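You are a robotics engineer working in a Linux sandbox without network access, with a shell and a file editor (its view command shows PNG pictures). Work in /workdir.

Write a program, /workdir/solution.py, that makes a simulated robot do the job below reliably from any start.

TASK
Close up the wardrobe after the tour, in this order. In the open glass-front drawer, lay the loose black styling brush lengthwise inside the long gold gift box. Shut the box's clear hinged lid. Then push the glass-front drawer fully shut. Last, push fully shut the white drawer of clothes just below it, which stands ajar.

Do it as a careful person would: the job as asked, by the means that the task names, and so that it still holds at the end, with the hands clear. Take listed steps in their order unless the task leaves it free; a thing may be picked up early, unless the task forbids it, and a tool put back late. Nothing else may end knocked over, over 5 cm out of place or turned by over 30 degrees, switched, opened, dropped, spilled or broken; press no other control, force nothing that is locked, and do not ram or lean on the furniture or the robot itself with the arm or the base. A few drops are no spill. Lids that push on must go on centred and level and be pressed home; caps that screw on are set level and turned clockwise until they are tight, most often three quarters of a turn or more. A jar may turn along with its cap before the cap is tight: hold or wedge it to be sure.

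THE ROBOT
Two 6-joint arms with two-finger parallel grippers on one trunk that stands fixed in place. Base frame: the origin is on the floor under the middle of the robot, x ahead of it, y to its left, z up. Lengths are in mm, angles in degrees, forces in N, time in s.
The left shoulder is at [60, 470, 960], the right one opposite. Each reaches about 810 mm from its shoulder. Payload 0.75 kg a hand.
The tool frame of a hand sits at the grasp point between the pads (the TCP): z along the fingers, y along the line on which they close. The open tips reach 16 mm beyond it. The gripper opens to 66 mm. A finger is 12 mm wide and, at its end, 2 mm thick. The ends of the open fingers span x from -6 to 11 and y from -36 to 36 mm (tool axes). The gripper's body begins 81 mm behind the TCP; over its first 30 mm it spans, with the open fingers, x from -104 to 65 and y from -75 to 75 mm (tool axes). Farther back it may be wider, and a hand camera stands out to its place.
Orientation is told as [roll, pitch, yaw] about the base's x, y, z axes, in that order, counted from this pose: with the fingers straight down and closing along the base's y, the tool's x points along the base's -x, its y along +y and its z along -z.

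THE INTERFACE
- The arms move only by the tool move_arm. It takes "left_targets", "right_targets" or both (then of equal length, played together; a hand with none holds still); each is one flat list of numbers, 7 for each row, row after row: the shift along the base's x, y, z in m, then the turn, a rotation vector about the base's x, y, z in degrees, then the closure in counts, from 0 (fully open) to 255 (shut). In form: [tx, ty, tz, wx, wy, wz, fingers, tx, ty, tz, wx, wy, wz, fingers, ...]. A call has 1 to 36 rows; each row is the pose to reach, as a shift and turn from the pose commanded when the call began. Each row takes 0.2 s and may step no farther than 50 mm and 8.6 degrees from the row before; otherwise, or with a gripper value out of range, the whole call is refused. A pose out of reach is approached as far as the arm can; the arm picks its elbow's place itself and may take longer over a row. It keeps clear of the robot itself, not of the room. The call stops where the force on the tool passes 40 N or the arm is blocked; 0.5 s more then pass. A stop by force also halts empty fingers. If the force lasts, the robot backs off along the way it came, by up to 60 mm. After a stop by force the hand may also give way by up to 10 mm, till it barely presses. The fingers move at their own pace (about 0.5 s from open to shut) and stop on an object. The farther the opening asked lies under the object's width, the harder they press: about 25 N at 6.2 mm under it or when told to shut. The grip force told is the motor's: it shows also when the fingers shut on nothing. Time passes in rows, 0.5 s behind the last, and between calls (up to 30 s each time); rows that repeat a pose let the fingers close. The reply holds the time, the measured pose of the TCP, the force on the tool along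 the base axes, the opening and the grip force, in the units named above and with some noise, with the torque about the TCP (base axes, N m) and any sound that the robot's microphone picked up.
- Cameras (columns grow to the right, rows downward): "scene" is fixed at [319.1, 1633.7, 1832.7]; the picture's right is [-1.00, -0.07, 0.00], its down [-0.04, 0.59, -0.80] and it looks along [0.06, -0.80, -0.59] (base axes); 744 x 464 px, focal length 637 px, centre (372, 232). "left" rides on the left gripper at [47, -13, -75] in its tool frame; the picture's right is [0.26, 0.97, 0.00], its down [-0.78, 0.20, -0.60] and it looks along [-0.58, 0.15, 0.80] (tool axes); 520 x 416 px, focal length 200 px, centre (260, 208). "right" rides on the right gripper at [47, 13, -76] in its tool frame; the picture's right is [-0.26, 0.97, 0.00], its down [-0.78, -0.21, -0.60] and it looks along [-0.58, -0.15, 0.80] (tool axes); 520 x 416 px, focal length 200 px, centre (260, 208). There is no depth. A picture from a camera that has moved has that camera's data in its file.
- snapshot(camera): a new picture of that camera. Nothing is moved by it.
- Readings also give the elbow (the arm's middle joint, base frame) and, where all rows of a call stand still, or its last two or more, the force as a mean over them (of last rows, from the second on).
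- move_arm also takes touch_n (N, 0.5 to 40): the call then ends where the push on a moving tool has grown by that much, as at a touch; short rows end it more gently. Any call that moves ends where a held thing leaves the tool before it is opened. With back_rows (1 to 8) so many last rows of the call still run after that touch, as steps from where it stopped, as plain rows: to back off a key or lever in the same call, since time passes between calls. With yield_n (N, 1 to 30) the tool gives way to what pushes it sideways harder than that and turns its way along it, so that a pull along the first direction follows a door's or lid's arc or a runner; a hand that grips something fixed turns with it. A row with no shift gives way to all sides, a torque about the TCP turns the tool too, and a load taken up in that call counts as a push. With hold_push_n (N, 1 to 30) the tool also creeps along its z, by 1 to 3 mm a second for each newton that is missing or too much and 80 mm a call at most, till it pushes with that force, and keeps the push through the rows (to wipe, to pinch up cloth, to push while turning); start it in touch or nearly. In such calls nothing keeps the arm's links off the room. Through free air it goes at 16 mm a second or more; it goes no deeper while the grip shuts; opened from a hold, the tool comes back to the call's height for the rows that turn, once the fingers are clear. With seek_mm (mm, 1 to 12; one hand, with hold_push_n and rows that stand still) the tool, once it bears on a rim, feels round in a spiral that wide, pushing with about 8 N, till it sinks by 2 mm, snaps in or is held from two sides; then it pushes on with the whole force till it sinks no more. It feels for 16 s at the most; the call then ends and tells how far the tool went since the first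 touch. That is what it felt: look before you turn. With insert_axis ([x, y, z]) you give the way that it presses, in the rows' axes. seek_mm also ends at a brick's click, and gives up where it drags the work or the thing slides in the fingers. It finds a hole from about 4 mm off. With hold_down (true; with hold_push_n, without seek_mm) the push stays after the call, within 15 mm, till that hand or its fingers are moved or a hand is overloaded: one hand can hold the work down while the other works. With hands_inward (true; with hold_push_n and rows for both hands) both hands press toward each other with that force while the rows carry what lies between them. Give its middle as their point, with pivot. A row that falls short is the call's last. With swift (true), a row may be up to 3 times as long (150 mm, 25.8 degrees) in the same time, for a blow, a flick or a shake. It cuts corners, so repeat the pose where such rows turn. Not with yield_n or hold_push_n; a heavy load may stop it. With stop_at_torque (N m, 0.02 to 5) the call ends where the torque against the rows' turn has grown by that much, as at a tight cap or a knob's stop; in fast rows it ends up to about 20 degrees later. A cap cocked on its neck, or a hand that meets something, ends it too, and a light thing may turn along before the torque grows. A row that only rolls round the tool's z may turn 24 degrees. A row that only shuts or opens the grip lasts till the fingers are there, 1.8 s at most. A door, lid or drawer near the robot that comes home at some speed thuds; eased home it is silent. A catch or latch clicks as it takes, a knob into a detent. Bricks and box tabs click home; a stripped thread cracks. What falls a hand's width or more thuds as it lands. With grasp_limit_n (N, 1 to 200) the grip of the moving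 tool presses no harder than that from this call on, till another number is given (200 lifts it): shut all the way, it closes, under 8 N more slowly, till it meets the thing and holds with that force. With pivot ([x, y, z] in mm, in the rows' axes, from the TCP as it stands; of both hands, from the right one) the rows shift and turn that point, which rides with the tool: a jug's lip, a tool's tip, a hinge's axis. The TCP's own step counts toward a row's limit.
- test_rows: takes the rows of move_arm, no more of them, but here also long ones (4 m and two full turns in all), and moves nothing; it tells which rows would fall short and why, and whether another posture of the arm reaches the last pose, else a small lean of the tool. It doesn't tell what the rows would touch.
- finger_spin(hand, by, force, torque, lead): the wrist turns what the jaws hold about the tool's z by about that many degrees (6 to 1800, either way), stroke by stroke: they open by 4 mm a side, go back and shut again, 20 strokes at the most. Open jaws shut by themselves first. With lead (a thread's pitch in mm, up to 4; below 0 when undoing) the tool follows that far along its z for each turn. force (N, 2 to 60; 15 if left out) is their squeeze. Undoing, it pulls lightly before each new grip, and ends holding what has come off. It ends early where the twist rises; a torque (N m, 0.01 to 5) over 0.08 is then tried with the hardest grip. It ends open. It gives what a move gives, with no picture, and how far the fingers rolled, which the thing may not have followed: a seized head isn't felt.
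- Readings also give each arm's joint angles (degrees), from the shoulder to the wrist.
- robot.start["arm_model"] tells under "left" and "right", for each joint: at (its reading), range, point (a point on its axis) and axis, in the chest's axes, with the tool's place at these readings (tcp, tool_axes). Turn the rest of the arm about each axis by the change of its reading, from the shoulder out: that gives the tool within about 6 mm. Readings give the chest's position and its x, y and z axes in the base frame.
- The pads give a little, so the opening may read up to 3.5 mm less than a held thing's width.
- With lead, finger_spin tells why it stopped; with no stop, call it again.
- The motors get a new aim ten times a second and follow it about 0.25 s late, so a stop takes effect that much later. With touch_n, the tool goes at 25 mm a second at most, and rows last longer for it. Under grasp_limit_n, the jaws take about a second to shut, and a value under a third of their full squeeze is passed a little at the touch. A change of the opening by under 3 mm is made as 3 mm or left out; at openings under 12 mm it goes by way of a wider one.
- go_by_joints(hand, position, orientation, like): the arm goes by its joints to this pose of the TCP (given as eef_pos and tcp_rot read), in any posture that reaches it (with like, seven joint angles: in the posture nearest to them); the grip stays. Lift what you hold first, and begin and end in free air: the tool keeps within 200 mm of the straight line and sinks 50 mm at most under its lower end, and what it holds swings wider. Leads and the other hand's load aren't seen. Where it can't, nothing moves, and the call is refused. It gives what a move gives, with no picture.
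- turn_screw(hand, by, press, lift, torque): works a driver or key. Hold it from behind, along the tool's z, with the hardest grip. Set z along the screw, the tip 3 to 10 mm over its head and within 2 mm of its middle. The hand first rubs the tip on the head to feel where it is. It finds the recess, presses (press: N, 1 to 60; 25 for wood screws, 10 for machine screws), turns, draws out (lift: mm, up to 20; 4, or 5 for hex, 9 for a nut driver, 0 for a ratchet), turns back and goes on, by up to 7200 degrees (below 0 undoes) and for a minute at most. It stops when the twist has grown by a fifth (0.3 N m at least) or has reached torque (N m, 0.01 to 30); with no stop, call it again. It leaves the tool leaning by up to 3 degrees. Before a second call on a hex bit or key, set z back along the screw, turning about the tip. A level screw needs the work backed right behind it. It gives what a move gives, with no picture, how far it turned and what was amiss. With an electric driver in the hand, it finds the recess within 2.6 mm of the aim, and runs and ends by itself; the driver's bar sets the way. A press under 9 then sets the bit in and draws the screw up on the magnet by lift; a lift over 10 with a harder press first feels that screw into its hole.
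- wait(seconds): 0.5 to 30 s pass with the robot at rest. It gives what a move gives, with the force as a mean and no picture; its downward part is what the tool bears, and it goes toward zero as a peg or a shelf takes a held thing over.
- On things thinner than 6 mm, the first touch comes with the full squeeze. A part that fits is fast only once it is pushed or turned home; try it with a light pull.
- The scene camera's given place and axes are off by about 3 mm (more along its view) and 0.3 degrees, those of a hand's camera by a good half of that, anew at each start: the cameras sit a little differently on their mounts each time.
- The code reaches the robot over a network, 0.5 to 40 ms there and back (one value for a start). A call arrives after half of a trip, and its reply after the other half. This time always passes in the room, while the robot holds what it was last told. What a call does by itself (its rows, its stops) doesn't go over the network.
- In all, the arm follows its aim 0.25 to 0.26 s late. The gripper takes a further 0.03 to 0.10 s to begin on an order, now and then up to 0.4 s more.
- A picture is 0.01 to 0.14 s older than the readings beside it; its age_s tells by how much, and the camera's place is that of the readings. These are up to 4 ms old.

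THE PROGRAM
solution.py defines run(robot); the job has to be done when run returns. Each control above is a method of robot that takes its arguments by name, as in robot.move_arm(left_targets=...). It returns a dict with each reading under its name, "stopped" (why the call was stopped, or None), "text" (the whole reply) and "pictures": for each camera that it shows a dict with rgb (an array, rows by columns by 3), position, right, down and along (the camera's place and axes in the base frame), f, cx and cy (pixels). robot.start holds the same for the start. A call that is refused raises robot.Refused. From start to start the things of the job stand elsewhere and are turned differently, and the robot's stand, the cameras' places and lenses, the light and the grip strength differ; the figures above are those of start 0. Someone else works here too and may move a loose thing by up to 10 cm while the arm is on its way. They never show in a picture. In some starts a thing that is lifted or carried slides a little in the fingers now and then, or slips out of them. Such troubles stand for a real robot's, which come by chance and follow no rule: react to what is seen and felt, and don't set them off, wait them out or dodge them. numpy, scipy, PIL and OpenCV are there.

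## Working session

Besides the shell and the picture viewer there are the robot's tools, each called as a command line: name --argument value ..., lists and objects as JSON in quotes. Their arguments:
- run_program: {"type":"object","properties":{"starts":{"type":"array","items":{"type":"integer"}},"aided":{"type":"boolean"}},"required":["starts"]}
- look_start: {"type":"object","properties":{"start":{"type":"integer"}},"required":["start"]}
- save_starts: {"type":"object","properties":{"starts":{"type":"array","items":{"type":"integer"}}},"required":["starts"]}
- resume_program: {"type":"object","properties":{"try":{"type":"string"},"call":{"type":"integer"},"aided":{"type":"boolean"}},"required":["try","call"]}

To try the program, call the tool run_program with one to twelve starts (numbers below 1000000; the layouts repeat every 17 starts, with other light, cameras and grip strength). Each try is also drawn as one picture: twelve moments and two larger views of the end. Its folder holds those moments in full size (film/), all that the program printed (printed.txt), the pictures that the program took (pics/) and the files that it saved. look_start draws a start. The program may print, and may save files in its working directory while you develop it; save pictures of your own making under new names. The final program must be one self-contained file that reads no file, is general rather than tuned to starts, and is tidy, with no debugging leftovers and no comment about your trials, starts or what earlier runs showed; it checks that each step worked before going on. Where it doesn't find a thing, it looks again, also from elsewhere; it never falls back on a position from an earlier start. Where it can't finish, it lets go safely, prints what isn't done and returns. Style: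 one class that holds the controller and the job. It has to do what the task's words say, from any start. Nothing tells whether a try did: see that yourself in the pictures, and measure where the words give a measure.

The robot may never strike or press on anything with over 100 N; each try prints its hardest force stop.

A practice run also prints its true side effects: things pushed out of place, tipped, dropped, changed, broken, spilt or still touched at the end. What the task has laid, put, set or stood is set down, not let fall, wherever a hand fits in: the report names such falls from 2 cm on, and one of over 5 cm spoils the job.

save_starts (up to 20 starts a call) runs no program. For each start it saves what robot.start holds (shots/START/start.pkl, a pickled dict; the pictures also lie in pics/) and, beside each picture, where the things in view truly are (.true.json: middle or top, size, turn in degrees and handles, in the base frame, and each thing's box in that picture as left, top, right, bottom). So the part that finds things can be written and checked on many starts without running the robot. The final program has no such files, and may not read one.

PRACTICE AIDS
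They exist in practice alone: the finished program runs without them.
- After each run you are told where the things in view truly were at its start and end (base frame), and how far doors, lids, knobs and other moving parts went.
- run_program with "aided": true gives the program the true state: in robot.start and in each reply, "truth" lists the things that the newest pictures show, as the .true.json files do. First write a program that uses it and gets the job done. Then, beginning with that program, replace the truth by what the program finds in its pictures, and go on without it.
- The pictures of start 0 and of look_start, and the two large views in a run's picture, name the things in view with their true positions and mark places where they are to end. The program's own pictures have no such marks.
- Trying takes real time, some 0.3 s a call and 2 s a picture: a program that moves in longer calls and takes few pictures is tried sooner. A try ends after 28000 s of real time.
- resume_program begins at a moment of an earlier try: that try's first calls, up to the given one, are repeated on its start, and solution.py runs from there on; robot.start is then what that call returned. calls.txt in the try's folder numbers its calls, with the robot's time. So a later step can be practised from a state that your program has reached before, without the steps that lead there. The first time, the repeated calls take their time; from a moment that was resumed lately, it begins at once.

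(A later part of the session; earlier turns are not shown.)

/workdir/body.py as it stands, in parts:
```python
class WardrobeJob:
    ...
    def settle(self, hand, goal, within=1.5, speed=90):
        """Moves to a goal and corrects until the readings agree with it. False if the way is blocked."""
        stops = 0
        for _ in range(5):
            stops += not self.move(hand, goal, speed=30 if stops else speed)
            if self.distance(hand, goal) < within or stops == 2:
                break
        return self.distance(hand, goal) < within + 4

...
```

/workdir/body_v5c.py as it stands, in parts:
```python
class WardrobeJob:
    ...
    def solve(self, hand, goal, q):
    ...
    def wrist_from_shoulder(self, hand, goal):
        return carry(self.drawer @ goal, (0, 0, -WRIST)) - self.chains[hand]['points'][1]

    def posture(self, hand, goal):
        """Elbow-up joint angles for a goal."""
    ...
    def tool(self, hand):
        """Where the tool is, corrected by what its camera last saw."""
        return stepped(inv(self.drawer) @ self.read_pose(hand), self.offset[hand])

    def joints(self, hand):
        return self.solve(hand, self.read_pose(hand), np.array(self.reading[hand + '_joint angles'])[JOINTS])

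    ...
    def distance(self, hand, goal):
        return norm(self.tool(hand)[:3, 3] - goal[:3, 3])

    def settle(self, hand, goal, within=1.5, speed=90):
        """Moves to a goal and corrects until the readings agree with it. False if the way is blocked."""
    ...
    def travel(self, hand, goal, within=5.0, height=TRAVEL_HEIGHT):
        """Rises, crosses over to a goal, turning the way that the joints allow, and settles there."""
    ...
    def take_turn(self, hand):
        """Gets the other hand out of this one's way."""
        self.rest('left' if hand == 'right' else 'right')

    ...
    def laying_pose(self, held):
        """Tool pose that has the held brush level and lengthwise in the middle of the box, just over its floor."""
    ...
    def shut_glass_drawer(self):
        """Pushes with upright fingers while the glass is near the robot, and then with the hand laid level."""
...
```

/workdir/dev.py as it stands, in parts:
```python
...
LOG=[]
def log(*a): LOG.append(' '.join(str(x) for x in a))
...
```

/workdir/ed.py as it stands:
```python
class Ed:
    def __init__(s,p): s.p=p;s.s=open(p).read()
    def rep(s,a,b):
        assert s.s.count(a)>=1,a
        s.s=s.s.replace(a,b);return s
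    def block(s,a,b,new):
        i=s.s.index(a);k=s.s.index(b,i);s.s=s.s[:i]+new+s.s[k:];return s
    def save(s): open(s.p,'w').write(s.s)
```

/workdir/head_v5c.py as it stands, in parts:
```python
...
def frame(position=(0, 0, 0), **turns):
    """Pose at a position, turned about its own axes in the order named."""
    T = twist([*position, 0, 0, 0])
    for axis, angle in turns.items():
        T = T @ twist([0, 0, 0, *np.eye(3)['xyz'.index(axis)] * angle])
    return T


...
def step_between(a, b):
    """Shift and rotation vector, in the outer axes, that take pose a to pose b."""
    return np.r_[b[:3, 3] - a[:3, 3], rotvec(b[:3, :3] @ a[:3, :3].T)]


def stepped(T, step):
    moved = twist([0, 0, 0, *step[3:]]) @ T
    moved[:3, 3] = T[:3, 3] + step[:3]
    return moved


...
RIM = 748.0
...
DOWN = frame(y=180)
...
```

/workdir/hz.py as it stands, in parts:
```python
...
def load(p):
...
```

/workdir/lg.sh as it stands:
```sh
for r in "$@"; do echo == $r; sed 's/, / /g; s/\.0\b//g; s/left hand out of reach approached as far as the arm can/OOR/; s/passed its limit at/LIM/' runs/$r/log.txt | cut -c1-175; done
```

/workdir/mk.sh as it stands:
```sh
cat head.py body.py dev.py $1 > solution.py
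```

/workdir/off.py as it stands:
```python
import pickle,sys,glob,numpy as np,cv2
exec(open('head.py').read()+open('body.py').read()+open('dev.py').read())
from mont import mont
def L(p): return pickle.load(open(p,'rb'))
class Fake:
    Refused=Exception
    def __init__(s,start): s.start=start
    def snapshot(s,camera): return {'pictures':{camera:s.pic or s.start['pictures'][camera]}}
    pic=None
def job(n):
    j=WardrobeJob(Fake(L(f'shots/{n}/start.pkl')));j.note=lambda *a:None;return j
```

```bash
cd /workdir && cat > t8.py <<'EOF'
from hz import *
for n in (17,18,19,20,21,22):
    j,d=load('runs/043_start207/p%03d.pkl'%n);g=j.laying_pose(j.held);r=j.reading
    print(n,step_between(j.tool('left'),g),'t',d['T']['styling brush']['tilt'],d['brush'][:3,3],r['left_contact_force'],r['left_joint angles'],j.posture('left',g))
print(j.chains['left']['limits'].T)
EOF
python t8.py
```

```text
17 [ -14.7 -375.6   13.8   14.3    0.9 -178.5] t 1 [ 98.9  99.2 723. ] [8.3, -8.1, -14.7] [46.4, 36.5, 0.0, 111.5, -25.1, 51.6, -22.2] [ 61.2  60.   55.6  12.3  41.9 145. ]
18 [  -5.  -246.1   -0.2    0.6    0.4   -0. ] t 9 [ 79.8 -85.2 731. ] [-7.2, 4.9, 6.0] [42.5, 31.4, 0.0, 118.7, 55.8, 19.6, 83.4] [ 61.3  60.2  55.5  11.9  42.  145.7]
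19 [ -0.1   1.2 -47.3   0.1   0.3  -0.2] t 15 [  94.1 -334.   782. ] [-11.6, 22.7, 3.3] [61.6, 56.4, 0.0, 52.2, 7.6, 49.2, 147.2] [ 61.9  62.7  49.3   8.1  48.8 149.4]
20 [  0.7   0.8 -24.4  -0.1  -0.1   0.2] t 15 [  91.1 -333.9  759. ] [-2.4, 3.7, -5.6] [61.5, 58.7, 0.0, 52.3, 8.9, 47.2, 145.1] [ 61.9  62.6  49.7   8.2  48.4 149.3]
21 [ 1.2 -2.   4.9 -0.3 -0.2  0.1] t 15 [  91.3 -330.9  730. ] [1.3, -0.3, -11.0] [61.5, 61.4, 0.0, 52.3, 8.5, 45.0, 145.7] [ 61.9  62.8  48.9   7.7  49.3 150.1]
22 [  -9.2 -303.   -19.3    2.1   -3.1   -0.1] t 10 [ 96.8 -32.8 758. ] [-7.9, 4.7, 5.3] [34.5, 24.6, 0.0, 124.0, 51.2, 23.3, 79.4] [ 62.2  63.   48.4   6.9  49.8 151.7]
[[-175. -104.    2. -175. -105. -175.]
 [ 175.   70.  178.  175.  126.  175.]]
```

```bash
cd /workdir && cat > cs.py <<'EOF'
import glob,sys,collections
for r in sorted(glob.glob('runs/%s_start*'%sys.argv[1])):
    t0=0;k=0;h=collections.Counter()
    for l in open(r+'/calls.txt'):
        w=l.split()
        try: t=float(w[1])
        except: continue
        if w[3]=='move_arm' and t-t0<0.95: k+=1
        elif k: h[min(k,5)]+=1;k=0
        t0=t
    print(r[5:],[h[i] for i in range(1,6)],end=' | ')
EOF
python cs.py 043; python cs.py 024
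```

```text
043_start201 [14, 0, 0, 1, 2] | 043_start202 [10, 2, 2, 0, 0] | 043_start203 [10, 0, 0, 0, 0] | 043_start204 [15, 1, 1, 0, 0] | 043_start205 [11, 0, 0, 0, 0] | 043_start206 [18, 2, 0, 2, 1] | 043_start207 [26, 1, 1, 2, 1] | 043_start208 [15, 0, 0, 2, 0] | 043_start209 [14, 0, 3, 0, 1] | 043_start210 [17, 0, 0, 1, 0] | 043_start30 [10, 1, 1, 0, 0] | 043_start36 [18, 0, 1, 1, 0] | 024_start23 [12, 3, 0, 0, 1] | 024_start26 [10, 1, 1, 2, 0] | 024_start29 [18, 1, 3, 2, 0] | 024_start30 [5, 0, 0, 0, 0] | 024_start33 [10, 1, 2, 2, 0] | 024_start36 [7, 0, 2, 1, 0] | 024_start42 [9, 0, 0, 1, 1] | 024_start44 [12, 1, 0, 1, 0] | 
```

```bash
cd /workdir && cat > x9.py <<'EOF'

REC=[]
class Rec(WardrobeJob):
    def note(s,*a): pass
    def move(s,hand,*goals,**o):
        b=s.joints(hand);sl=s.slack[hand].copy();r=super().move(hand,*goals,**o)
        q=s.solve(hand,s.drawer@stepped(goals[-1],-s.offset[hand]),s.joints(hand))
        REC.append(dict(before=b,slack=sl,q=q,now=s.joints(hand),after=s.slack[hand].copy(),d=s.distance(hand,goals[-1])));return r
def run(robot):
    j=Rec(robot);h='left';j.take_turn(h);rng=np.random.default_rng(0)
    G=frame((355,-95,950),x=-22,z=90)@DOWN;j.travel(h,G);print(norm(j.wrist_from_shoulder(h,G)))
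    for k in range(14):
        n=len(REC);j.settle(h,frame((*rng.uniform(-4,4,2),20-20*(k%3)))@G,speed=55);print(*['%.1f'%r['d'] for r in REC[n:]],end=' | ')
    pickle.dump(REC,open('rec.pk','wb'))
EOF
sh mk.sh x9.py
```

```text
(no output)
```

run_program --starts '[207,201]' --aided true

```text
start 207: the program ran to its end; ended at 60 s after 61 calls; force stops 0; side effects: none; picture: runs/044_start207/film.png
truly, at the start (base frame, mm): styling brush middle [359.0, 314.0, 705.0], turned 109.0 degrees; gift box middle [322.0, -130.0, 717.0], turned -88.0 degrees; gift box lid middle [385.0, -129.0, 794.0], turned to 110.0 degrees (shut 0.0, open 130.0); glass-front drawer middle [528.0, 212.0, 709.0], slid to 360.0 (shut 0.0, open 420.0); mascara tube middle [319.0, -2.0, 694.0], turned -87.0 degrees; battery case middle [491.0, 76.0, 728.0], turned -87.0 degrees; headphones middle [585.0, -131.0, 722.0], turned -88.0 degrees; microphone case middle [522.0, 422.0, 781.0], turned -84.0 degrees
truly, at the end (base frame, mm): styling brush middle [359.0, 314.0, 705.0], turned 109.0 degrees; gift box middle [322.0, -130.0, 717.0], turned -88.0 degrees; gift box lid middle [385.0, -129.0, 794.0], turned to 110.0 degrees (shut 0.0, open 130.0); glass-front drawer middle [528.0, 212.0, 709.0], slid to 360.0 (shut 0.0, open 420.0); sweater drawer middle [759.0, 222.0, 523.0], slid to 90.0 (shut 0.0, open 420.0); mascara tube middle [319.0, -2.0, 694.0], turned -87.0 degrees; headphones middle [585.0, -131.0, 722.0], turned -88.0 degrees; battery case middle [491.0, 76.0, 728.0], turned -87.0 degrees; plug charger middle [711.0, -31.0, 698.0], turned -58.0 degrees; camera middle [654.0, 117.0, 730.0], turned -78.0 degrees
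truly, parts that move: gift box lid turns from 0 (shut) to 130 (open) degrees: 110 at the start, 110 to 110 on the way, 110 at the end; glass-front drawer slides from 0 (shut) to 420 (open) mm: 360 at the start, 360 to 360 on the way, 360 at the end; sweater drawer slides from 0 (shut) to 420 (open) mm: 90 at the start, 90 to 90 on the way, 90 at the end
598.445661865804
12.9 3.6 2.2 1.1 | 7.6 4.5 3.0 8.5 2.3 | 9.4 0.9 | 7.4 6.1 10.6 5.3 1.3 | 2.0 10.0 3.4 14.2 13.4 | 4.1 0.9 | 9.6 2.1 9.2 18.9 3.2 | 18.6 4.8 4.1 1.9 3.1 | 13.7 10.6 20.6 34.5 11.1 | 2.3 1.8 8.9 9.3 5.5 | 3.6 3.6 2.9 13.1 10.0 | 3.3 0.8 | 11.8 1.0 | 5.5 3.3 4.3 7.1 19.9 |

start 201: the program ran to its end; ended at 54 s after 54 calls; force stops 8, the hardest at 40 N; side effects: none; picture: runs/044_start201/film.png
truly, at the start (base frame, mm): styling brush middle [337.0, 179.0, 705.0], turned -102.0 degrees; gift box middle [288.0, -149.0, 717.0], turned -89.0 degrees; gift box lid middle [351.0, -150.0, 794.0], turned to 110.0 degrees (shut 0.0, open 130.0); glass-front drawer middle [504.0, 187.0, 709.0], slid to 360.0 (shut 0.0, open 420.0); sweater drawer middle [736.0, 189.0, 523.0], slid to 90.0 (shut 0.0, open 420.0); battery case middle [463.0, 51.0, 728.0], turned -88.0 degrees; mascara tube middle [289.0, -21.0, 694.0], turned -88.0 degrees; rolled belt middle [668.0, 58.0, 899.0], turned -89.0 degrees; rolled socks middle [657.0, 238.0, 905.0], turned -88.0 degrees; headphones middle [550.0, -158.0, 722.0], turned -89.0 degrees; microphone case middle [505.0, 397.0, 781.0], turned -85.0 degrees; rolled socks middle [656.0, 348.0, 905.0], turned -95.0 degrees; camera middle [628.0, 88.0, 730.0], turned -79.0 degrees; memory card case middle [379.0, 465.0, 708.0], turned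 -89.0 degrees
truly, at the end (base frame, mm): styling brush middle [337.0, 179.0, 705.0], turned -102.0 degrees; gift box middle [288.0, -149.0, 717.0], turned -89.0 degrees; gift box lid middle [351.0, -150.0, 794.0], turned to 110.0 degrees (shut 0.0, open 130.0); glass-front drawer middle [504.0, 187.0, 709.0], slid to 360.0 (shut 0.0, open 420.0); sweater drawer middle [736.0, 189.0, 523.0], slid to 90.0 (shut 0.0, open 420.0); mascara tube middle [289.0, -21.0, 694.0], turned -88.0 degrees; battery case middle [463.0, 51.0, 728.0], turned -88.0 degrees; headphones middle [550.0, -158.0, 722.0], turned -89.0 degrees; rolled belt middle [668.0, 58.0, 899.0], turned -89.0 degrees; camera middle [628.0, 88.0, 730.0], turned -79.0 degrees; plug charger middle [679.0, -62.0, 698.0], turned -59.0 degrees; wristwatch middle [750.0, -141.0, 885.0], turned 1.0 degrees; rolled socks middle [657.0, 238.0, 905.0], turned -88.0 degrees
truly, parts that move: gift box lid turns from 0 (shut) to 130 (open) degrees: 110 at the start, 110 to 110 on the way, 110 at the end; glass-front drawer slides from 0 (shut) to 420 (open) mm: 360 at the start, 360 to 360 on the way, 360 at the end; sweater drawer slides from 0 (shut) to 420 (open) mm: 90 at the start, 90 to 90 on the way, 90 at the end
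598.2851302811679
11.5 0.9 | 9.5 2.9 3.7 1.3 | 21.0 8.1 | 2.3 9.6 1.1 | 2.9 5.2 4.0 5.7 14.5 | 14.2 2.8 8.3 11.6 11.8 | 8.4 14.5 20.8 20.5 21.2 | 6.9 17.3 3.4 8.9 7.3 | 19.0 2.4 2.9 0.7 | 1.1 | 9.7 1.4 | 2.0 1.9 1.2 | 2.1 2.3 0.3 | 12.5 13.0 15.0 |
```

```bash
cd /workdir && cat > t9.py <<'EOF'
import pickle,numpy as np,sys
np.set_printoptions(precision=2,suppress=True,linewidth=200)
R=pickle.load(open('runs/%s/rec.pk'%sys.argv[1],'rb'))
for r in R[int(sys.argv[2]):int(sys.argv[3])]:
    print(*['want %5.2f cmd %5.2f got %5.2f |'%((r['q']-r['before'])[k],(r['q']-r['before']+np.clip(r['slack']+12*(r['q']-r['before']),-F,F)-r['slack'])[k],(r['now']-r['before'])[k]) for k,F in ((1,.95),(2,.52))],'%.1f'%r['d'])
EOF
python t9.py 044_start207 5 27
```

```text
want  1.15 cmd  1.15 got -1.89 | want -0.00 cmd -0.00 got  6.16 | 3.6
want  3.04 cmd  3.04 got  1.96 | want -6.16 cmd -6.16 got -4.30 | 2.2
want  1.08 cmd  1.08 got  0.18 | want -1.86 cmd -1.86 got -0.03 | 1.1
want -5.35 cmd -7.25 got -3.69 | want 14.40 cmd 15.44 got 12.46 | 7.6
want -1.66 cmd -1.66 got -1.93 | want  1.94 cmd  1.94 got  3.17 | 4.5
want  0.27 cmd  2.17 got -0.40 | want -1.23 cmd -2.27 got -0.27 | 3.0
want  0.67 cmd  0.67 got -0.01 | want -0.96 cmd -0.96 got -1.14 | 8.5
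want  0.67 cmd  0.67 got  0.60 | want  0.20 cmd  1.24 got  0.71 | 2.3
want -2.54 cmd -4.44 got -1.58 | want  8.33 cmd  8.33 got  8.06 | 9.4
want -0.96 cmd -0.96 got -1.21 | want  0.28 cmd  0.28 got  0.77 | 0.9
want  4.01 cmd  5.91 got  4.49 | want -15.46 cmd -16.50 got -17.58 | 7.4
want -0.48 cmd -2.38 got  0.94 | want  2.14 cmd  3.18 got -1.82 | 6.1
want -1.42 cmd -1.42 got -0.26 | want  3.95 cmd  3.95 got  3.56 | 10.6
want -1.15 cmd -1.15 got -0.18 | want  0.37 cmd  0.37 got -0.64 | 5.3
want -0.99 cmd -0.99 got -1.24 | want  1.04 cmd  1.04 got  1.28 | 1.3
want -3.34 cmd -3.34 got -4.13 | want 10.59 cmd 10.59 got 11.80 | 2.0
want  0.79 cmd  2.69 got -0.24 | want -1.21 cmd -2.25 got -1.00 | 10.0
want  1.03 cmd  1.03 got  1.00 | want -0.21 cmd -0.21 got -0.68 | 3.4
want  0.02 cmd  0.02 got -0.04 | want  0.47 cmd  1.51 got  2.94 | 14.2
want  0.06 cmd  0.06 got  0.08 | want -2.47 cmd -3.51 got -4.89 | 13.4
want  2.93 cmd  2.95 got  2.68 | want  0.59 cmd  1.63 got  1.84 | 4.1
want  0.25 cmd  0.25 got  0.47 | want -1.25 cmd -1.59 got -1.59 | 0.9
```

```bash
cd /workdir && sed -i 's/frame((355,-95,950),x=-22/frame((335,-68,950),x=-22/' x9.py && sh mk.sh x9.py
```

```text
(no output)
```

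run_program --starts '[207]' --aided true

```text
start 207: the program ran to its end; ended at 49 s after 52 calls; force stops 0; side effects: none; picture: runs/045_start207/film.png
truly, at the start (base frame, mm): styling brush middle [359.0, 314.0, 705.0], turned 109.0 degrees; gift box middle [322.0, -130.0, 717.0], turned -88.0 degrees; gift box lid middle [385.0, -129.0, 794.0], turned to 110.0 degrees (shut 0.0, open 130.0); glass-front drawer middle [528.0, 212.0, 709.0], slid to 360.0 (shut 0.0, open 420.0); mascara tube middle [319.0, -2.0, 694.0], turned -87.0 degrees; battery case middle [491.0, 76.0, 728.0], turned -87.0 degrees; headphones middle [585.0, -131.0, 722.0], turned -88.0 degrees; microphone case middle [522.0, 422.0, 781.0], turned -84.0 degrees
truly, at the end (base frame, mm): styling brush middle [359.0, 314.0, 705.0], turned 109.0 degrees; gift box middle [322.0, -130.0, 717.0], turned -88.0 degrees; gift box lid middle [385.0, -129.0, 794.0], turned to 110.0 degrees (shut 0.0, open 130.0); glass-front drawer middle [528.0, 212.0, 709.0], slid to 360.0 (shut 0.0, open 420.0); sweater drawer middle [759.0, 222.0, 523.0], slid to 90.0 (shut 0.0, open 420.0); mascara tube middle [319.0, -2.0, 694.0], turned -87.0 degrees; battery case middle [491.0, 76.0, 728.0], turned -87.0 degrees; headphones middle [585.0, -131.0, 722.0], turned -88.0 degrees; camera middle [654.0, 117.0, 730.0], turned -78.0 degrees; plug charger middle [711.0, -31.0, 698.0], turned -58.0 degrees
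truly, parts that move: gift box lid turns from 0 (shut) to 130 (open) degrees: 110 at the start, 110 to 110 on the way, 110 at the end; glass-front drawer slides from 0 (shut) to 420 (open) mm: 360 at the start, 360 to 360 on the way, 360 at the end; sweater drawer slides from 0 (shut) to 420 (open) mm: 90 at the start, 90 to 90 on the way, 90 at the end
566.5620543372914
4.2 5.8 4.5 4.1 6.9 | 2.6 1.4 | 2.4 1.7 6.0 5.8 5.1 | 3.2 2.7 3.0 2.4 1.9 | 11.4 8.0 1.4 | 6.7 1.2 | 9.3 5.5 4.0 5.5 8.0 | 2.6 0.7 | 9.0 7.7 1.0 | 2.5 1.3 | 6.7 1.9 1.3 | 1.2 | 3.5 4.4 5.0 7.7 1.8 | 1.5 2.2 2.3 6.2 1.5 |
```

```bash
cd /workdir && python t9.py 045_start207 4 34
```

```text
want  0.25 cmd  2.15 got -0.11 | want -4.30 cmd -4.75 got -4.25 | 4.2
want  0.37 cmd  0.37 got  0.06 | want -0.05 cmd -0.05 got -0.50 | 5.8
want  0.31 cmd  0.31 got  0.07 | want  0.46 cmd  1.50 got  1.58 | 4.5
want  0.24 cmd  0.24 got  0.67 | want -1.12 cmd -2.16 got -2.60 | 4.1
want -0.43 cmd -2.33 got -0.02 | want  1.48 cmd  2.52 got  1.84 | 6.9
want -0.55 cmd -0.55 got -0.53 | want  3.71 cmd  3.71 got  4.07 | 2.6
want -0.01 cmd -0.01 got -0.13 | want -0.36 cmd -1.40 got -0.35 | 1.4
want -0.26 cmd -0.38 got -0.24 | want  4.50 cmd  5.54 got  4.07 | 2.4
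want -0.02 cmd -0.02 got -0.00 | want  0.43 cmd  0.43 got  0.54 | 1.7
want -0.02 cmd -0.02 got -0.65 | want -0.11 cmd -1.15 got  0.26 | 6.0
want  0.63 cmd  2.53 got  0.36 | want -0.36 cmd -0.36 got -0.97 | 5.8
want  0.27 cmd  0.27 got  0.11 | want  0.60 cmd  1.64 got  1.70 | 5.1
want -0.34 cmd -2.24 got -0.19 | want -7.85 cmd -8.89 got -8.47 | 3.2
want -0.14 cmd -0.91 got -0.07 | want  0.62 cmd  1.66 got -0.03 | 2.7
want -0.07 cmd -0.07 got  0.08 | want  0.65 cmd  0.65 got  0.84 | 3.0
want -0.16 cmd -0.16 got  0.03 | want -0.19 cmd -1.23 got -0.10 | 2.4
want -0.18 cmd -0.18 got -0.07 | want -0.09 cmd -0.09 got -0.62 | 1.9
want -0.44 cmd -0.44 got -0.53 | want  4.93 cmd  5.97 got  6.96 | 11.4
want  0.09 cmd  1.14 got -0.14 | want -2.04 cmd -3.08 got -3.03 | 8.0
want  0.23 cmd  0.85 got  0.05 | want  1.00 cmd  2.04 got  1.39 | 1.4
want  2.69 cmd  2.69 got  1.96 | want -1.09 cmd -2.13 got -0.86 | 6.7
want  0.73 cmd  0.73 got  0.86 | want -0.24 cmd -0.24 got -0.27 | 1.2
want -0.51 cmd -2.41 got -0.11 | want -6.93 cmd -6.97 got -9.13 | 9.3
want -0.40 cmd -0.40 got  0.06 | want  2.19 cmd  3.23 got  2.31 | 5.5
want -0.46 cmd -0.46 got  0.03 | want -0.12 cmd -1.16 got -0.36 | 4.0
want -0.49 cmd -0.49 got  0.05 | want  0.25 cmd  1.04 got  0.19 | 5.5
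want -0.53 cmd -0.53 got -0.01 | want  0.05 cmd  0.05 got  0.45 | 8.0
want -0.96 cmd -0.96 got -1.05 | want  4.24 cmd  4.24 got  4.09 | 2.6
want  0.09 cmd  1.12 got -0.09 | want  0.15 cmd  0.15 got  0.50 | 0.7
want  0.04 cmd  0.55 got  0.12 | want  3.72 cmd  3.72 got  5.07 | 9.0
```

```bash
cd /workdir && cat > x9.py <<'EOF'

class Rec(WardrobeJob):
    def note(s,*a): pass
def run(robot):
    j=Rec(robot);h='left';j.take_turn(h)
    G=frame((335,-68,950),x=-22,z=90)@DOWN;j.travel(h,G)
    for name,first,later in (('A',[1],[1]),('B',[1],[.34,.67,1]),('C',[.8,.95,1],[.5,.85,1]),('D',[.7,.88,.96,1],[.25,.55,.8,.95,1])):
        rng=np.random.default_rng(0);D=[];t=j.reading['time']
        for k in range(18):
            g=frame((*rng.uniform(-4,4,2),20-20*(k%3)))@G;d=[]
            for i in range(5):
                now=j.tool(h);st=step_between(now,g)
                j.move(h,*[stepped(now,st*f) for f in (later if i else first)],speed=55);d.append(j.distance(h,g))
                if d[-1]<1.5: break
            D.append(d+[d[-1]]*(5-len(d)))
        D=np.array(D);print(name,D.mean(0).round(1),D.max(0).round(1),'%.1f s'%((j.reading['time']-t)/18))
EOF
sh mk.sh x9.py
```

```text
(no output)
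```

run_program --starts '[207,206]' --aided true

```text
start 207: the program ran to its end; ended at 351 s after 289 calls; force stops 0; side effects: none; picture: runs/046_start207/film.png
truly, at the start (base frame, mm): styling brush middle [359.0, 314.0, 705.0], turned 109.0 degrees; gift box middle [322.0, -130.0, 717.0], turned -88.0 degrees; gift box lid middle [385.0, -129.0, 794.0], turned to 110.0 degrees (shut 0.0, open 130.0); glass-front drawer middle [528.0, 212.0, 709.0], slid to 360.0 (shut 0.0, open 420.0); mascara tube middle [319.0, -2.0, 694.0], turned -87.0 degrees; battery case middle [491.0, 76.0, 728.0], turned -87.0 degrees; headphones middle [585.0, -131.0, 722.0], turned -88.0 degrees; microphone case middle [522.0, 422.0, 781.0], turned -84.0 degrees
truly, at the end (base frame, mm): styling brush middle [359.0, 314.0, 705.0], turned 109.0 degrees; gift box middle [322.0, -130.0, 717.0], turned -88.0 degrees; gift box lid middle [385.0, -129.0, 794.0], turned to 110.0 degrees (shut 0.0, open 130.0); glass-front drawer middle [528.0, 212.0, 709.0], slid to 360.0 (shut 0.0, open 420.0); sweater drawer middle [759.0, 222.0, 523.0], slid to 90.0 (shut 0.0, open 420.0); mascara tube middle [319.0, -2.0, 694.0], turned -87.0 degrees; battery case middle [491.0, 76.0, 728.0], turned -87.0 degrees; headphones middle [585.0, -131.0, 722.0], turned -88.0 degrees; camera middle [654.0, 117.0, 730.0], turned -78.0 degrees; plug charger middle [711.0, -31.0, 698.0], turned -58.0 degrees
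truly, parts that move: gift box lid turns from 0 (shut) to 130 (open) degrees: 110 at the start, 110 to 110 on the way, 110 at the end; glass-front drawer slides from 0 (shut) to 420 (open) mm: 360 at the start, 360 to 360 on the way, 360 at the end; sweater drawer slides from 0 (shut) to 420 (open) mm: 90 at the start, 90 to 90 on the way, 90 at the end
A [6.2 3.5 2.7 1.8 2. ] [15.  10.8 10.3  3.6  6.4] 3.0 s
B [4.9 4.  3.7 4.6 3.5] [12.6  9.6  8.2  9.7  8.6] 4.9 s
C [4.4 3.6 3.1 3.8 3.2] [ 7.6 10.   8.8 11.3  8.8] 5.0 s
D [3.8 4.5 3.3 3.7 4.1] [ 7.1 10.6 11.1  9.5 10.8] 6.2 s

start 206: the program ran to its end; ended at 306 s after 252 calls; force stops 0; side effects: none; picture: runs/046_start206/film.png
truly, at the start (base frame, mm): styling brush middle [335.0, 258.0, 705.0], turned 132.0 degrees; gift box middle [356.0, -124.0, 717.0], turned -85.0 degrees; gift box lid middle [419.0, -119.0, 794.0], turned to 110.0 degrees (shut 0.0, open 130.0); glass-front drawer middle [544.0, 228.0, 709.0], slid to 360.0 (shut 0.0, open 420.0); sweater drawer middle [775.0, 249.0, 523.0], slid to 90.0 (shut 0.0, open 420.0); mascara tube middle [346.0, 3.0, 694.0], turned -84.0 degrees; microphone case middle [528.0, 437.0, 781.0], turned -81.0 degrees; battery case middle [514.0, 90.0, 728.0], turned -84.0 degrees; headphones middle [618.0, -112.0, 722.0], turned -85.0 degrees; memory card case middle [397.0, 496.0, 708.0], turned -85.0 degrees; ring light case middle [597.0, 449.0, 723.0], turned -85.0 degrees; camera middle [675.0, 140.0, 730.0], turned -75.0 degrees
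truly, at the end (base frame, mm): styling brush middle [335.0, 258.0, 705.0], turned 132.0 degrees; gift box middle [356.0, -124.0, 717.0], turned -85.0 degrees; gift box lid middle [419.0, -119.0, 794.0], turned to 110.0 degrees (shut 0.0, open 130.0); glass-front drawer middle [544.0, 228.0, 709.0], slid to 360.0 (shut 0.0, open 420.0); sweater drawer middle [775.0, 249.0, 523.0], slid to 90.0 (shut 0.0, open 420.0); mascara tube middle [346.0, 3.0, 694.0], turned -84.0 degrees; battery case middle [514.0, 90.0, 728.0], turned -84.0 degrees; headphones middle [618.0, -112.0, 722.0], turned -85.0 degrees
truly, parts that move: gift box lid turns from 0 (shut) to 130 (open) degrees: 110 at the start, 110 to 110 on the way, 110 at the end; glass-front drawer slides from 0 (shut) to 420 (open) mm: 360 at the start, 360 to 360 on the way, 360 at the end; sweater drawer slides from 0 (shut) to 420 (open) mm: 90 at the start, 90 to 90 on the way, 90 at the end
A [2.9 2.3 2.  1.5 1.5] [6.9 7.8 5.  6.8 5.4] 2.6 s
B [4.3 2.8 2.9 2.4 2.3] [8.3 5.5 8.9 7.2 8.4] 4.3 s
C [3.9 3.  1.8 1.6 1.5] [9.4 6.  4.1 3.6 3.4] 4.1 s
D [4.3 2.9 2.5 2.  2.1] [11.8  5.7  9.3  6.4  9.3] 5.6 s
```

```bash
cd /workdir && python - <<'EOF'
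from ed import Ed
e=Ed('body.py')
e.rep("""        for _ in range(5):
            stops += not self.move(hand, goal, speed=30 if stops else speed)
            if self.distance(hand, goal) < within or stops == 2:
                break""","""        for leeway in np.linspace(0, 2, 9) ** 2:
            stops += not self.move(hand, goal, speed=30 if stops else speed)
            if self.distance(hand, goal) < within + leeway or stops == 2:
                break""")
e.save()
EOF
sh mk.sh; cp body.py body_v5d.py; cp head.py head_v5d.py; wc -l head.py body.py; awk 'length>120' head.py body.py | wc -l; python -m pyflakes solution.py 2>&1 | head -3
```

```text
  177 head.py
  989 body.py
 1166 total
19
python3.13: No module named pyflakes
```

View /workdir/runs/043_start208/film.png

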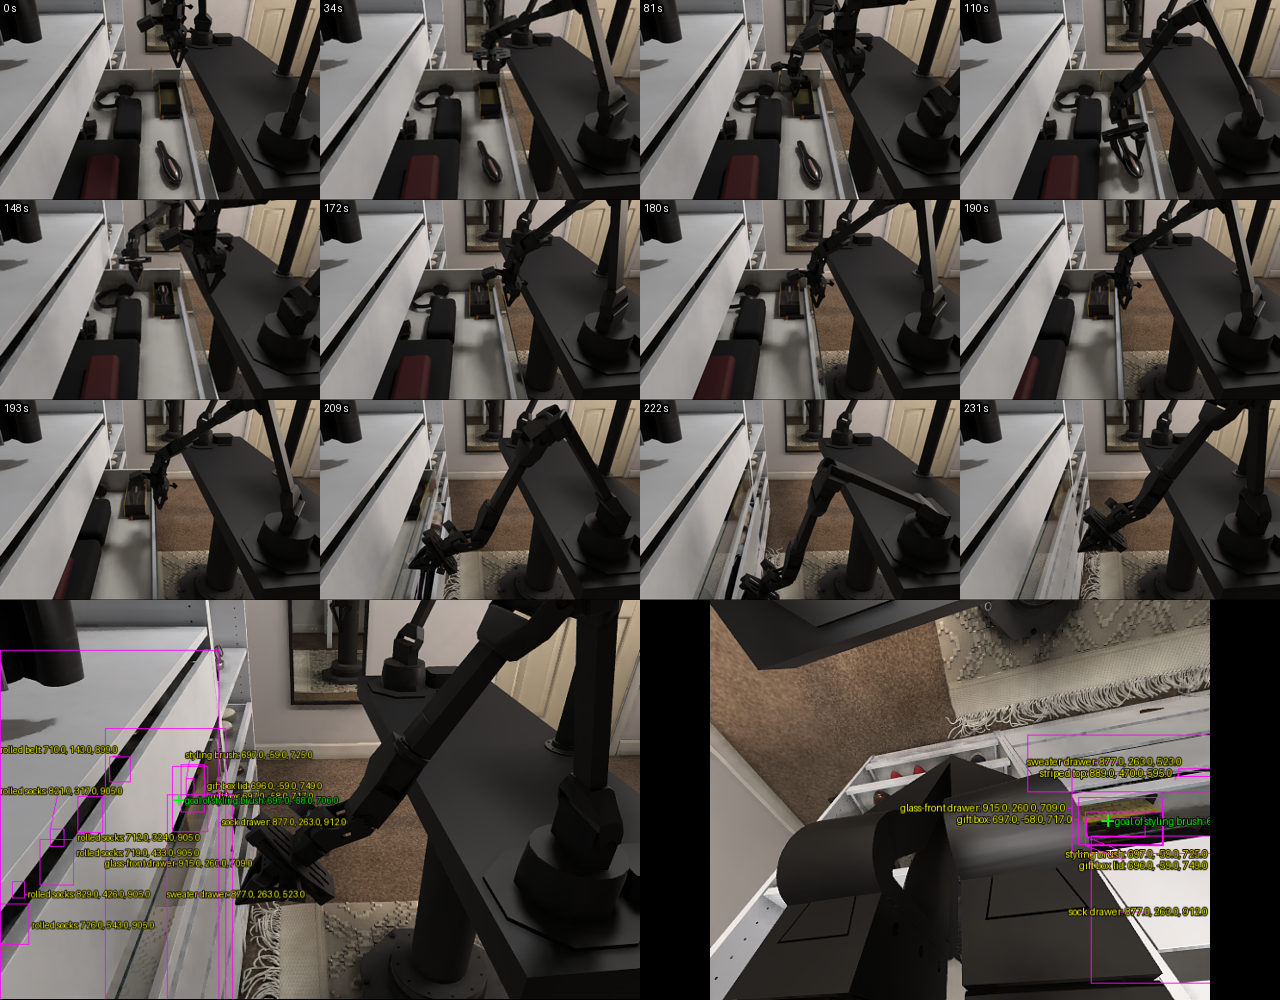

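```bash
cd /workdir && sh lg.sh 043_start208 | head -14 | cut -c1-140; awk '$2>160 && $2<169' runs/043_start208/calls.txt | tr '\n' ';'; cat > x10.py <<'EOF'

class Slow(Dev):
    def push_to(s,pose_at,u,speed):
        return super().push_to(pose_at,u,min(speed,25))
def run(robot):
    j=Slow(robot);j.drawer=j.TD;j.box=frame((95,-334,RIM))
    try: j.shut_glass_drawer()
    except Exception as e: print(repr(e));log(traceback.format_exc()[-600:])
    open('log.txt','w').write('\n'.join(LOG))
EOF
sh mk.sh x10.py
```

```text
== 043_start208
  2 l box z881 sc 0.53 gl 0.075 sh 0.81 [63.2 -343.8 -0.2] true [62.2 -333.6 -0.4] off [4.9 4.6 8.4 -1.1 -0 0.7] ends 14
  3 r box z886 sc 0.73 gl 0.057 sh 0.81 [63.1 -337.7 -0.1] true [62.2 -333.6 -0.4] off [3.9 4.2 4.1 0.7 -0.3 -0.4] ends 13
  4 r box z878 sc 0.72 gl 0.006 sh 0.84 [63.2 -337.8 -0.2] true [62.2 -333.6 -0.4] off [1.6 5.6 3.4 1 0.4 0.1] ends 8
  5 r box z790 sc 0.43 gl 0.000 sh 0.97 [63 -337.6 -0.2] true [62.2 -333.6 -0.4] off [2.3 4.1 2.8 0.7 0.5 0] ends 13
  6 l box z887 sc 0.60 gl 0.076 sh 0.82 [61.7 -342.2 -0.7] true [62.2 -333.6 -0.4] off [3.3 -1 7.3 -1.9 0.1 0.1] ends 16
  7 r box z876 sc 0.62 gl 0.054 sh 0.75 [63.5 -342.5 0.2] true [62.2 -333.6 -0.4] off [3.8 0.6 4.8 0.2 -0.7 -0.1] ends 9
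  8 r box z877 sc 0.71 gl 0.005 sh 0.85 [63.6 -342.5 0.1] true [62.2 -333.6 -0.4] off [1.4 2.1 3.6 0.7 0.1 0.3] ends 9
  9 r box z789 sc 0.39 gl 0.000 sh 0.82 [63.7 -342.7 0.1] true [62.2 -333.6 -0.4] off [2.4 3.1 2.5 0.9 -0.3 0.2] ends 7
  > after push 53.2 [133.4 -339.9 754.7] F [-12.3 -16.1 3.8] w 66 q [51 -6 58] box [90.2 -331.8 -0.4] t8 lid 130 brush [94 66.2 -75.4 705] t
 10 l box z882 sc 0.59 gl 0.056 sh 0.83 [86.8 -345.2 0.1] true [86.2 -333.1 -0.4] off [3.2 -3.4 7.5 -2.2 -0.1 0.8] ends 16
 11 r box z875 sc 0.71 gl 0.041 sh 0.75 [86.7 -344.6 0.3] true [86.2 -333.1 -0.4] off [2.7 -0.6 5.3 -0.1 -0.8 0] ends 9
 12 r box z875 sc 0.75 gl 0.000 sh 0.89 [86.9 -344.4 0.2] true [86.2 -333.1 -0.4] off [0 -0.3 2.2 0.3 -0.1 0.3] ends 11
 13 r box z791 sc 0.38 gl 0.000 sh 0.93 [86.6 -344.2 0.2] true [86.2 -333.1 -0.4] off [1.2 -1.3 3 0.3 -0 0.4] ends 13
106 161.9 s move_arm;107 164.0 s move_arm;108 164.9 s move_arm;109 164.9 s snapshot;110 165.7 s move_arm;111 167.2 s move_arm;112 168.9 s move_arm;
```

resume_program --try "043_start208" --call 106 --aided true

```text
start 208: the program ran to its end; ended at 271 s after 120 calls; force stops 40, the hardest at 44 N; side effects: none; picture: runs/047_start208/film.png
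truly, at the start (base frame, mm): styling brush middle [372.0, 362.0, 705.0], turned -79.0 degrees; gift box middle [315.0, -35.0, 717.0], turned -94.0 degrees; gift box lid middle [378.0, -40.0, 794.0], turned to 110.0 degrees (shut 0.0, open 130.0); glass-front drawer middle [556.0, 284.0, 709.0], slid to 360.0 (shut 0.0, open 420.0); battery case middle [505.0, 152.0, 728.0], turned -93.0 degrees; mascara tube middle [326.0, 92.0, 694.0], turned -93.0 degrees; rolled socks middle [712.0, 324.0, 905.0], turned -93.0 degrees; rolled belt middle [710.0, 143.0, 899.0], turned -94.0 degrees; headphones middle [576.0, -63.0, 722.0], turned -94.0 degrees; microphone case middle [572.0, 493.0, 781.0], turned -90.0 degrees; rolled socks middle [719.0, 433.0, 905.0], turned -100.0 degrees
truly, at the end (base frame, mm): styling brush middle [697.0, -59.0, 725.0], turned 87.0 degrees; gift box middle [697.0, -58.0, 717.0], turned -94.0 degrees; gift box lid middle [696.0, -59.0, 749.0], turned to -0.0 degrees (shut 0.0, open 130.0); glass-front drawer middle [915.0, 260.0, 709.0], slid to 0.0 (shut 0.0, open 420.0); sweater drawer middle [787.0, 269.0, 523.0], slid to 90.0 (shut 0.0, open 420.0); rolled socks middle [719.0, 433.0, 905.0], turned -100.0 degrees; rolled socks middle [726.0, 543.0, 905.0], turned -107.0 degrees; rolled socks middle [712.0, 324.0, 905.0], turned -93.0 degrees; memory card case middle [811.0, 548.0, 708.0], turned -94.0 degrees; filter wallet middle [723.0, 647.0, 689.0], turned -94.0 degrees; striped top middle [799.0, 476.0, 596.0], its own corners (two of the hem, then the upper outer ends) [[589.0, 728.0, 583.0], [559.0, 238.0, 608.0], [1003.0, 295.0, 586.0], [1023.0, 627.0, 586.0]], the middle of its top edge [994.0, 462.0, 586.0], 90% lying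 open; rolled socks middle [829.0, 426.0, 905.0], turned -72.0 degrees; rolled socks middle [592.0, 261.0, 604.0], turned -91.0 degrees; folded sweatshirt middle [687.0, 323.0, 561.0], turned -94.0 degrees; rolled socks middle [821.0, 317.0, 905.0], turned -65.0 degrees; rolled belt middle [710.0, 143.0, 899.0], turned -94.0 degrees
truly, parts that move: gift box lid turns from 0 (shut) to 130 (open) degrees: 110 at the start, -0 to 130 on the way, -0 at the end; glass-front drawer slides from 0 (shut) to 420 (open) mm: 360 at the start, -0 to 360 on the way, 0 at the end; sock drawer slides from 0 (shut) to 420 (open) mm: 0 at the start, 0 to 0 on the way, 0 at the end; sweater drawer slides from 0 (shut) to 420 (open) mm: 90 at the start, 90 to 90 on the way, 90 at the end
```

```bash
cd /workdir && awk 'length>120 {print FILENAME":"FNR": "$0}' head.py body.py
```

```text
head.py:119:     + [edge([(a + s, 108.6 * s, 0), (a - s, 108.6 * s, 0)], GOLD, -1, 0.6, weight=3) for a in (-45.5, 46) for s in (-1, 1)])
head.py:140:                  for corners in (carry(frame((0, 0, -4), y=5), BRUSH_OUTLINE), BRUSH_OUTLINE * (1, 0.66, 1) + (0, 0, 9))]
body.py:67:         """Whether the arm gets to all goals, off full stretch and its joints' ends, the wrist bent down (1) or up (-1)."""
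body.py:103:         if self.held is not None and (self.reading['left_width'] < EMPTY or 'left the tool' in str(self.reading['stopped'])):
body.py:166:         angles = np.degrees([np.arctan2(pose[2, 1], pose[2, 2]), -np.arcsin(pose[2, 0]), np.arctan2(pose[1, 0], pose[0, 0])])
body.py:245:         """Best place and yaw of an edge model round a pose, at that pose's height and slant, and its score from 0 to 1."""
body.py:261:                 total += np.nan_to_num(np.clip(flat[layer][a:a + n, b:b + m] - flat[layer][c:c + n, d:d + m], -0.4, 0.6))
body.py:355:             found, strength = self.match_edges(view, edges, targets, normals, reach) if stage else (np.zeros(len(edges)), 0.1)
body.py:389:                                       tool @ frame((0, 0, -150)), np.repeat([6, 2.5], 3) / (2 if corrected else 1), glass)
body.py:481:         self.brush, _ = self.search(view, BRUSH_EDGES, frame((105, self.box[1, 3] + 400, BRUSH_Z)), (80, 250), range(0, 360, 6))
body.py:513:             self.travel(hand, self.within_reach(hand, frame(carry(self.box, place), x=-28 * side, z=90 * side) @ DOWN), within=10)
body.py:614:         return [(abs(tilt - 28) + abs(lean), self.grasp(end, tilt, lean)) for end, tilt in ways for lean in range(-9, 10, 3)]
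body.py:620:         return [(cost, grasp) for cost, grasp in grasps if all(z > 25 or abs(x) > 105 for x, _, z in carry(grasp, BODY))]
body.py:635:         """Brings the left hand to a pose on the brush, first sighting it between the fingers. False if it isn't there."""
body.py:665:         self.move(hand, raised(self.tool(hand), max(CARRY, height - carry(self.brush, BRUSH_OUTLINE)[:, 2].min())), speed=80)
body.py:718:         """A place on the drawer's floor where the held brush can be laid, and from which it can be taken into the box."""
body.py:763:                 self.travel('left', self.within_reach('left', frame((110, v, TRAVEL_HEIGHT), x=-28, z=90) @ DOWN), within=15)
body.py:845:                 plans.append((tilt / 2 + abs(yaw - 45) / 5 + abs(lean - 3) + nearer / 5 + 2 * max(0, 45 - room), room, path))
body.py:933:             elif self.settle(hand, raised(upright(front - 22), 45), within=3) and self.settle(hand, upright(front - 22), within=3, speed=50):
```

```bash
cd /workdir && for d in runs/0[1-4]*_start*; do [ -f $d/log.txt ] && grep -h "> pressed" $d/log.txt | tail -1 | sed -E 's/.*pressed ([0-9]+) [0-9.]+ \[[^,]*, [^,]*, ([0-9.]+)\] F \[[^,]*, [^,]*, ([-0-9.]+)\].*/\1:\3/'; done | sort -n | tr '\n' ' '
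```

```text
8:10.4 8:12.0 8:12.2 8:12.2 8:12.2 8:12.6 8:12.7 8:12.9 8:13.0 8:13.2 8:13.2 8:13.4 8:13.5 8:13.8 8:13.8 8:14.2 8:14.3 8:14.5 8:14.6 8:16.1 15:18.8 15:19.2 15:19.7 15:19.8 15:19.9 15:19.9 15:20.2 15:20.2 15:20.4 15:20.4 15:20.5 15:20.5 15:20.5 15:20.8 15:20.9 15:20.9 15:21.4 15:22.2 22:26.2 22:26.8 22:28.0 
```

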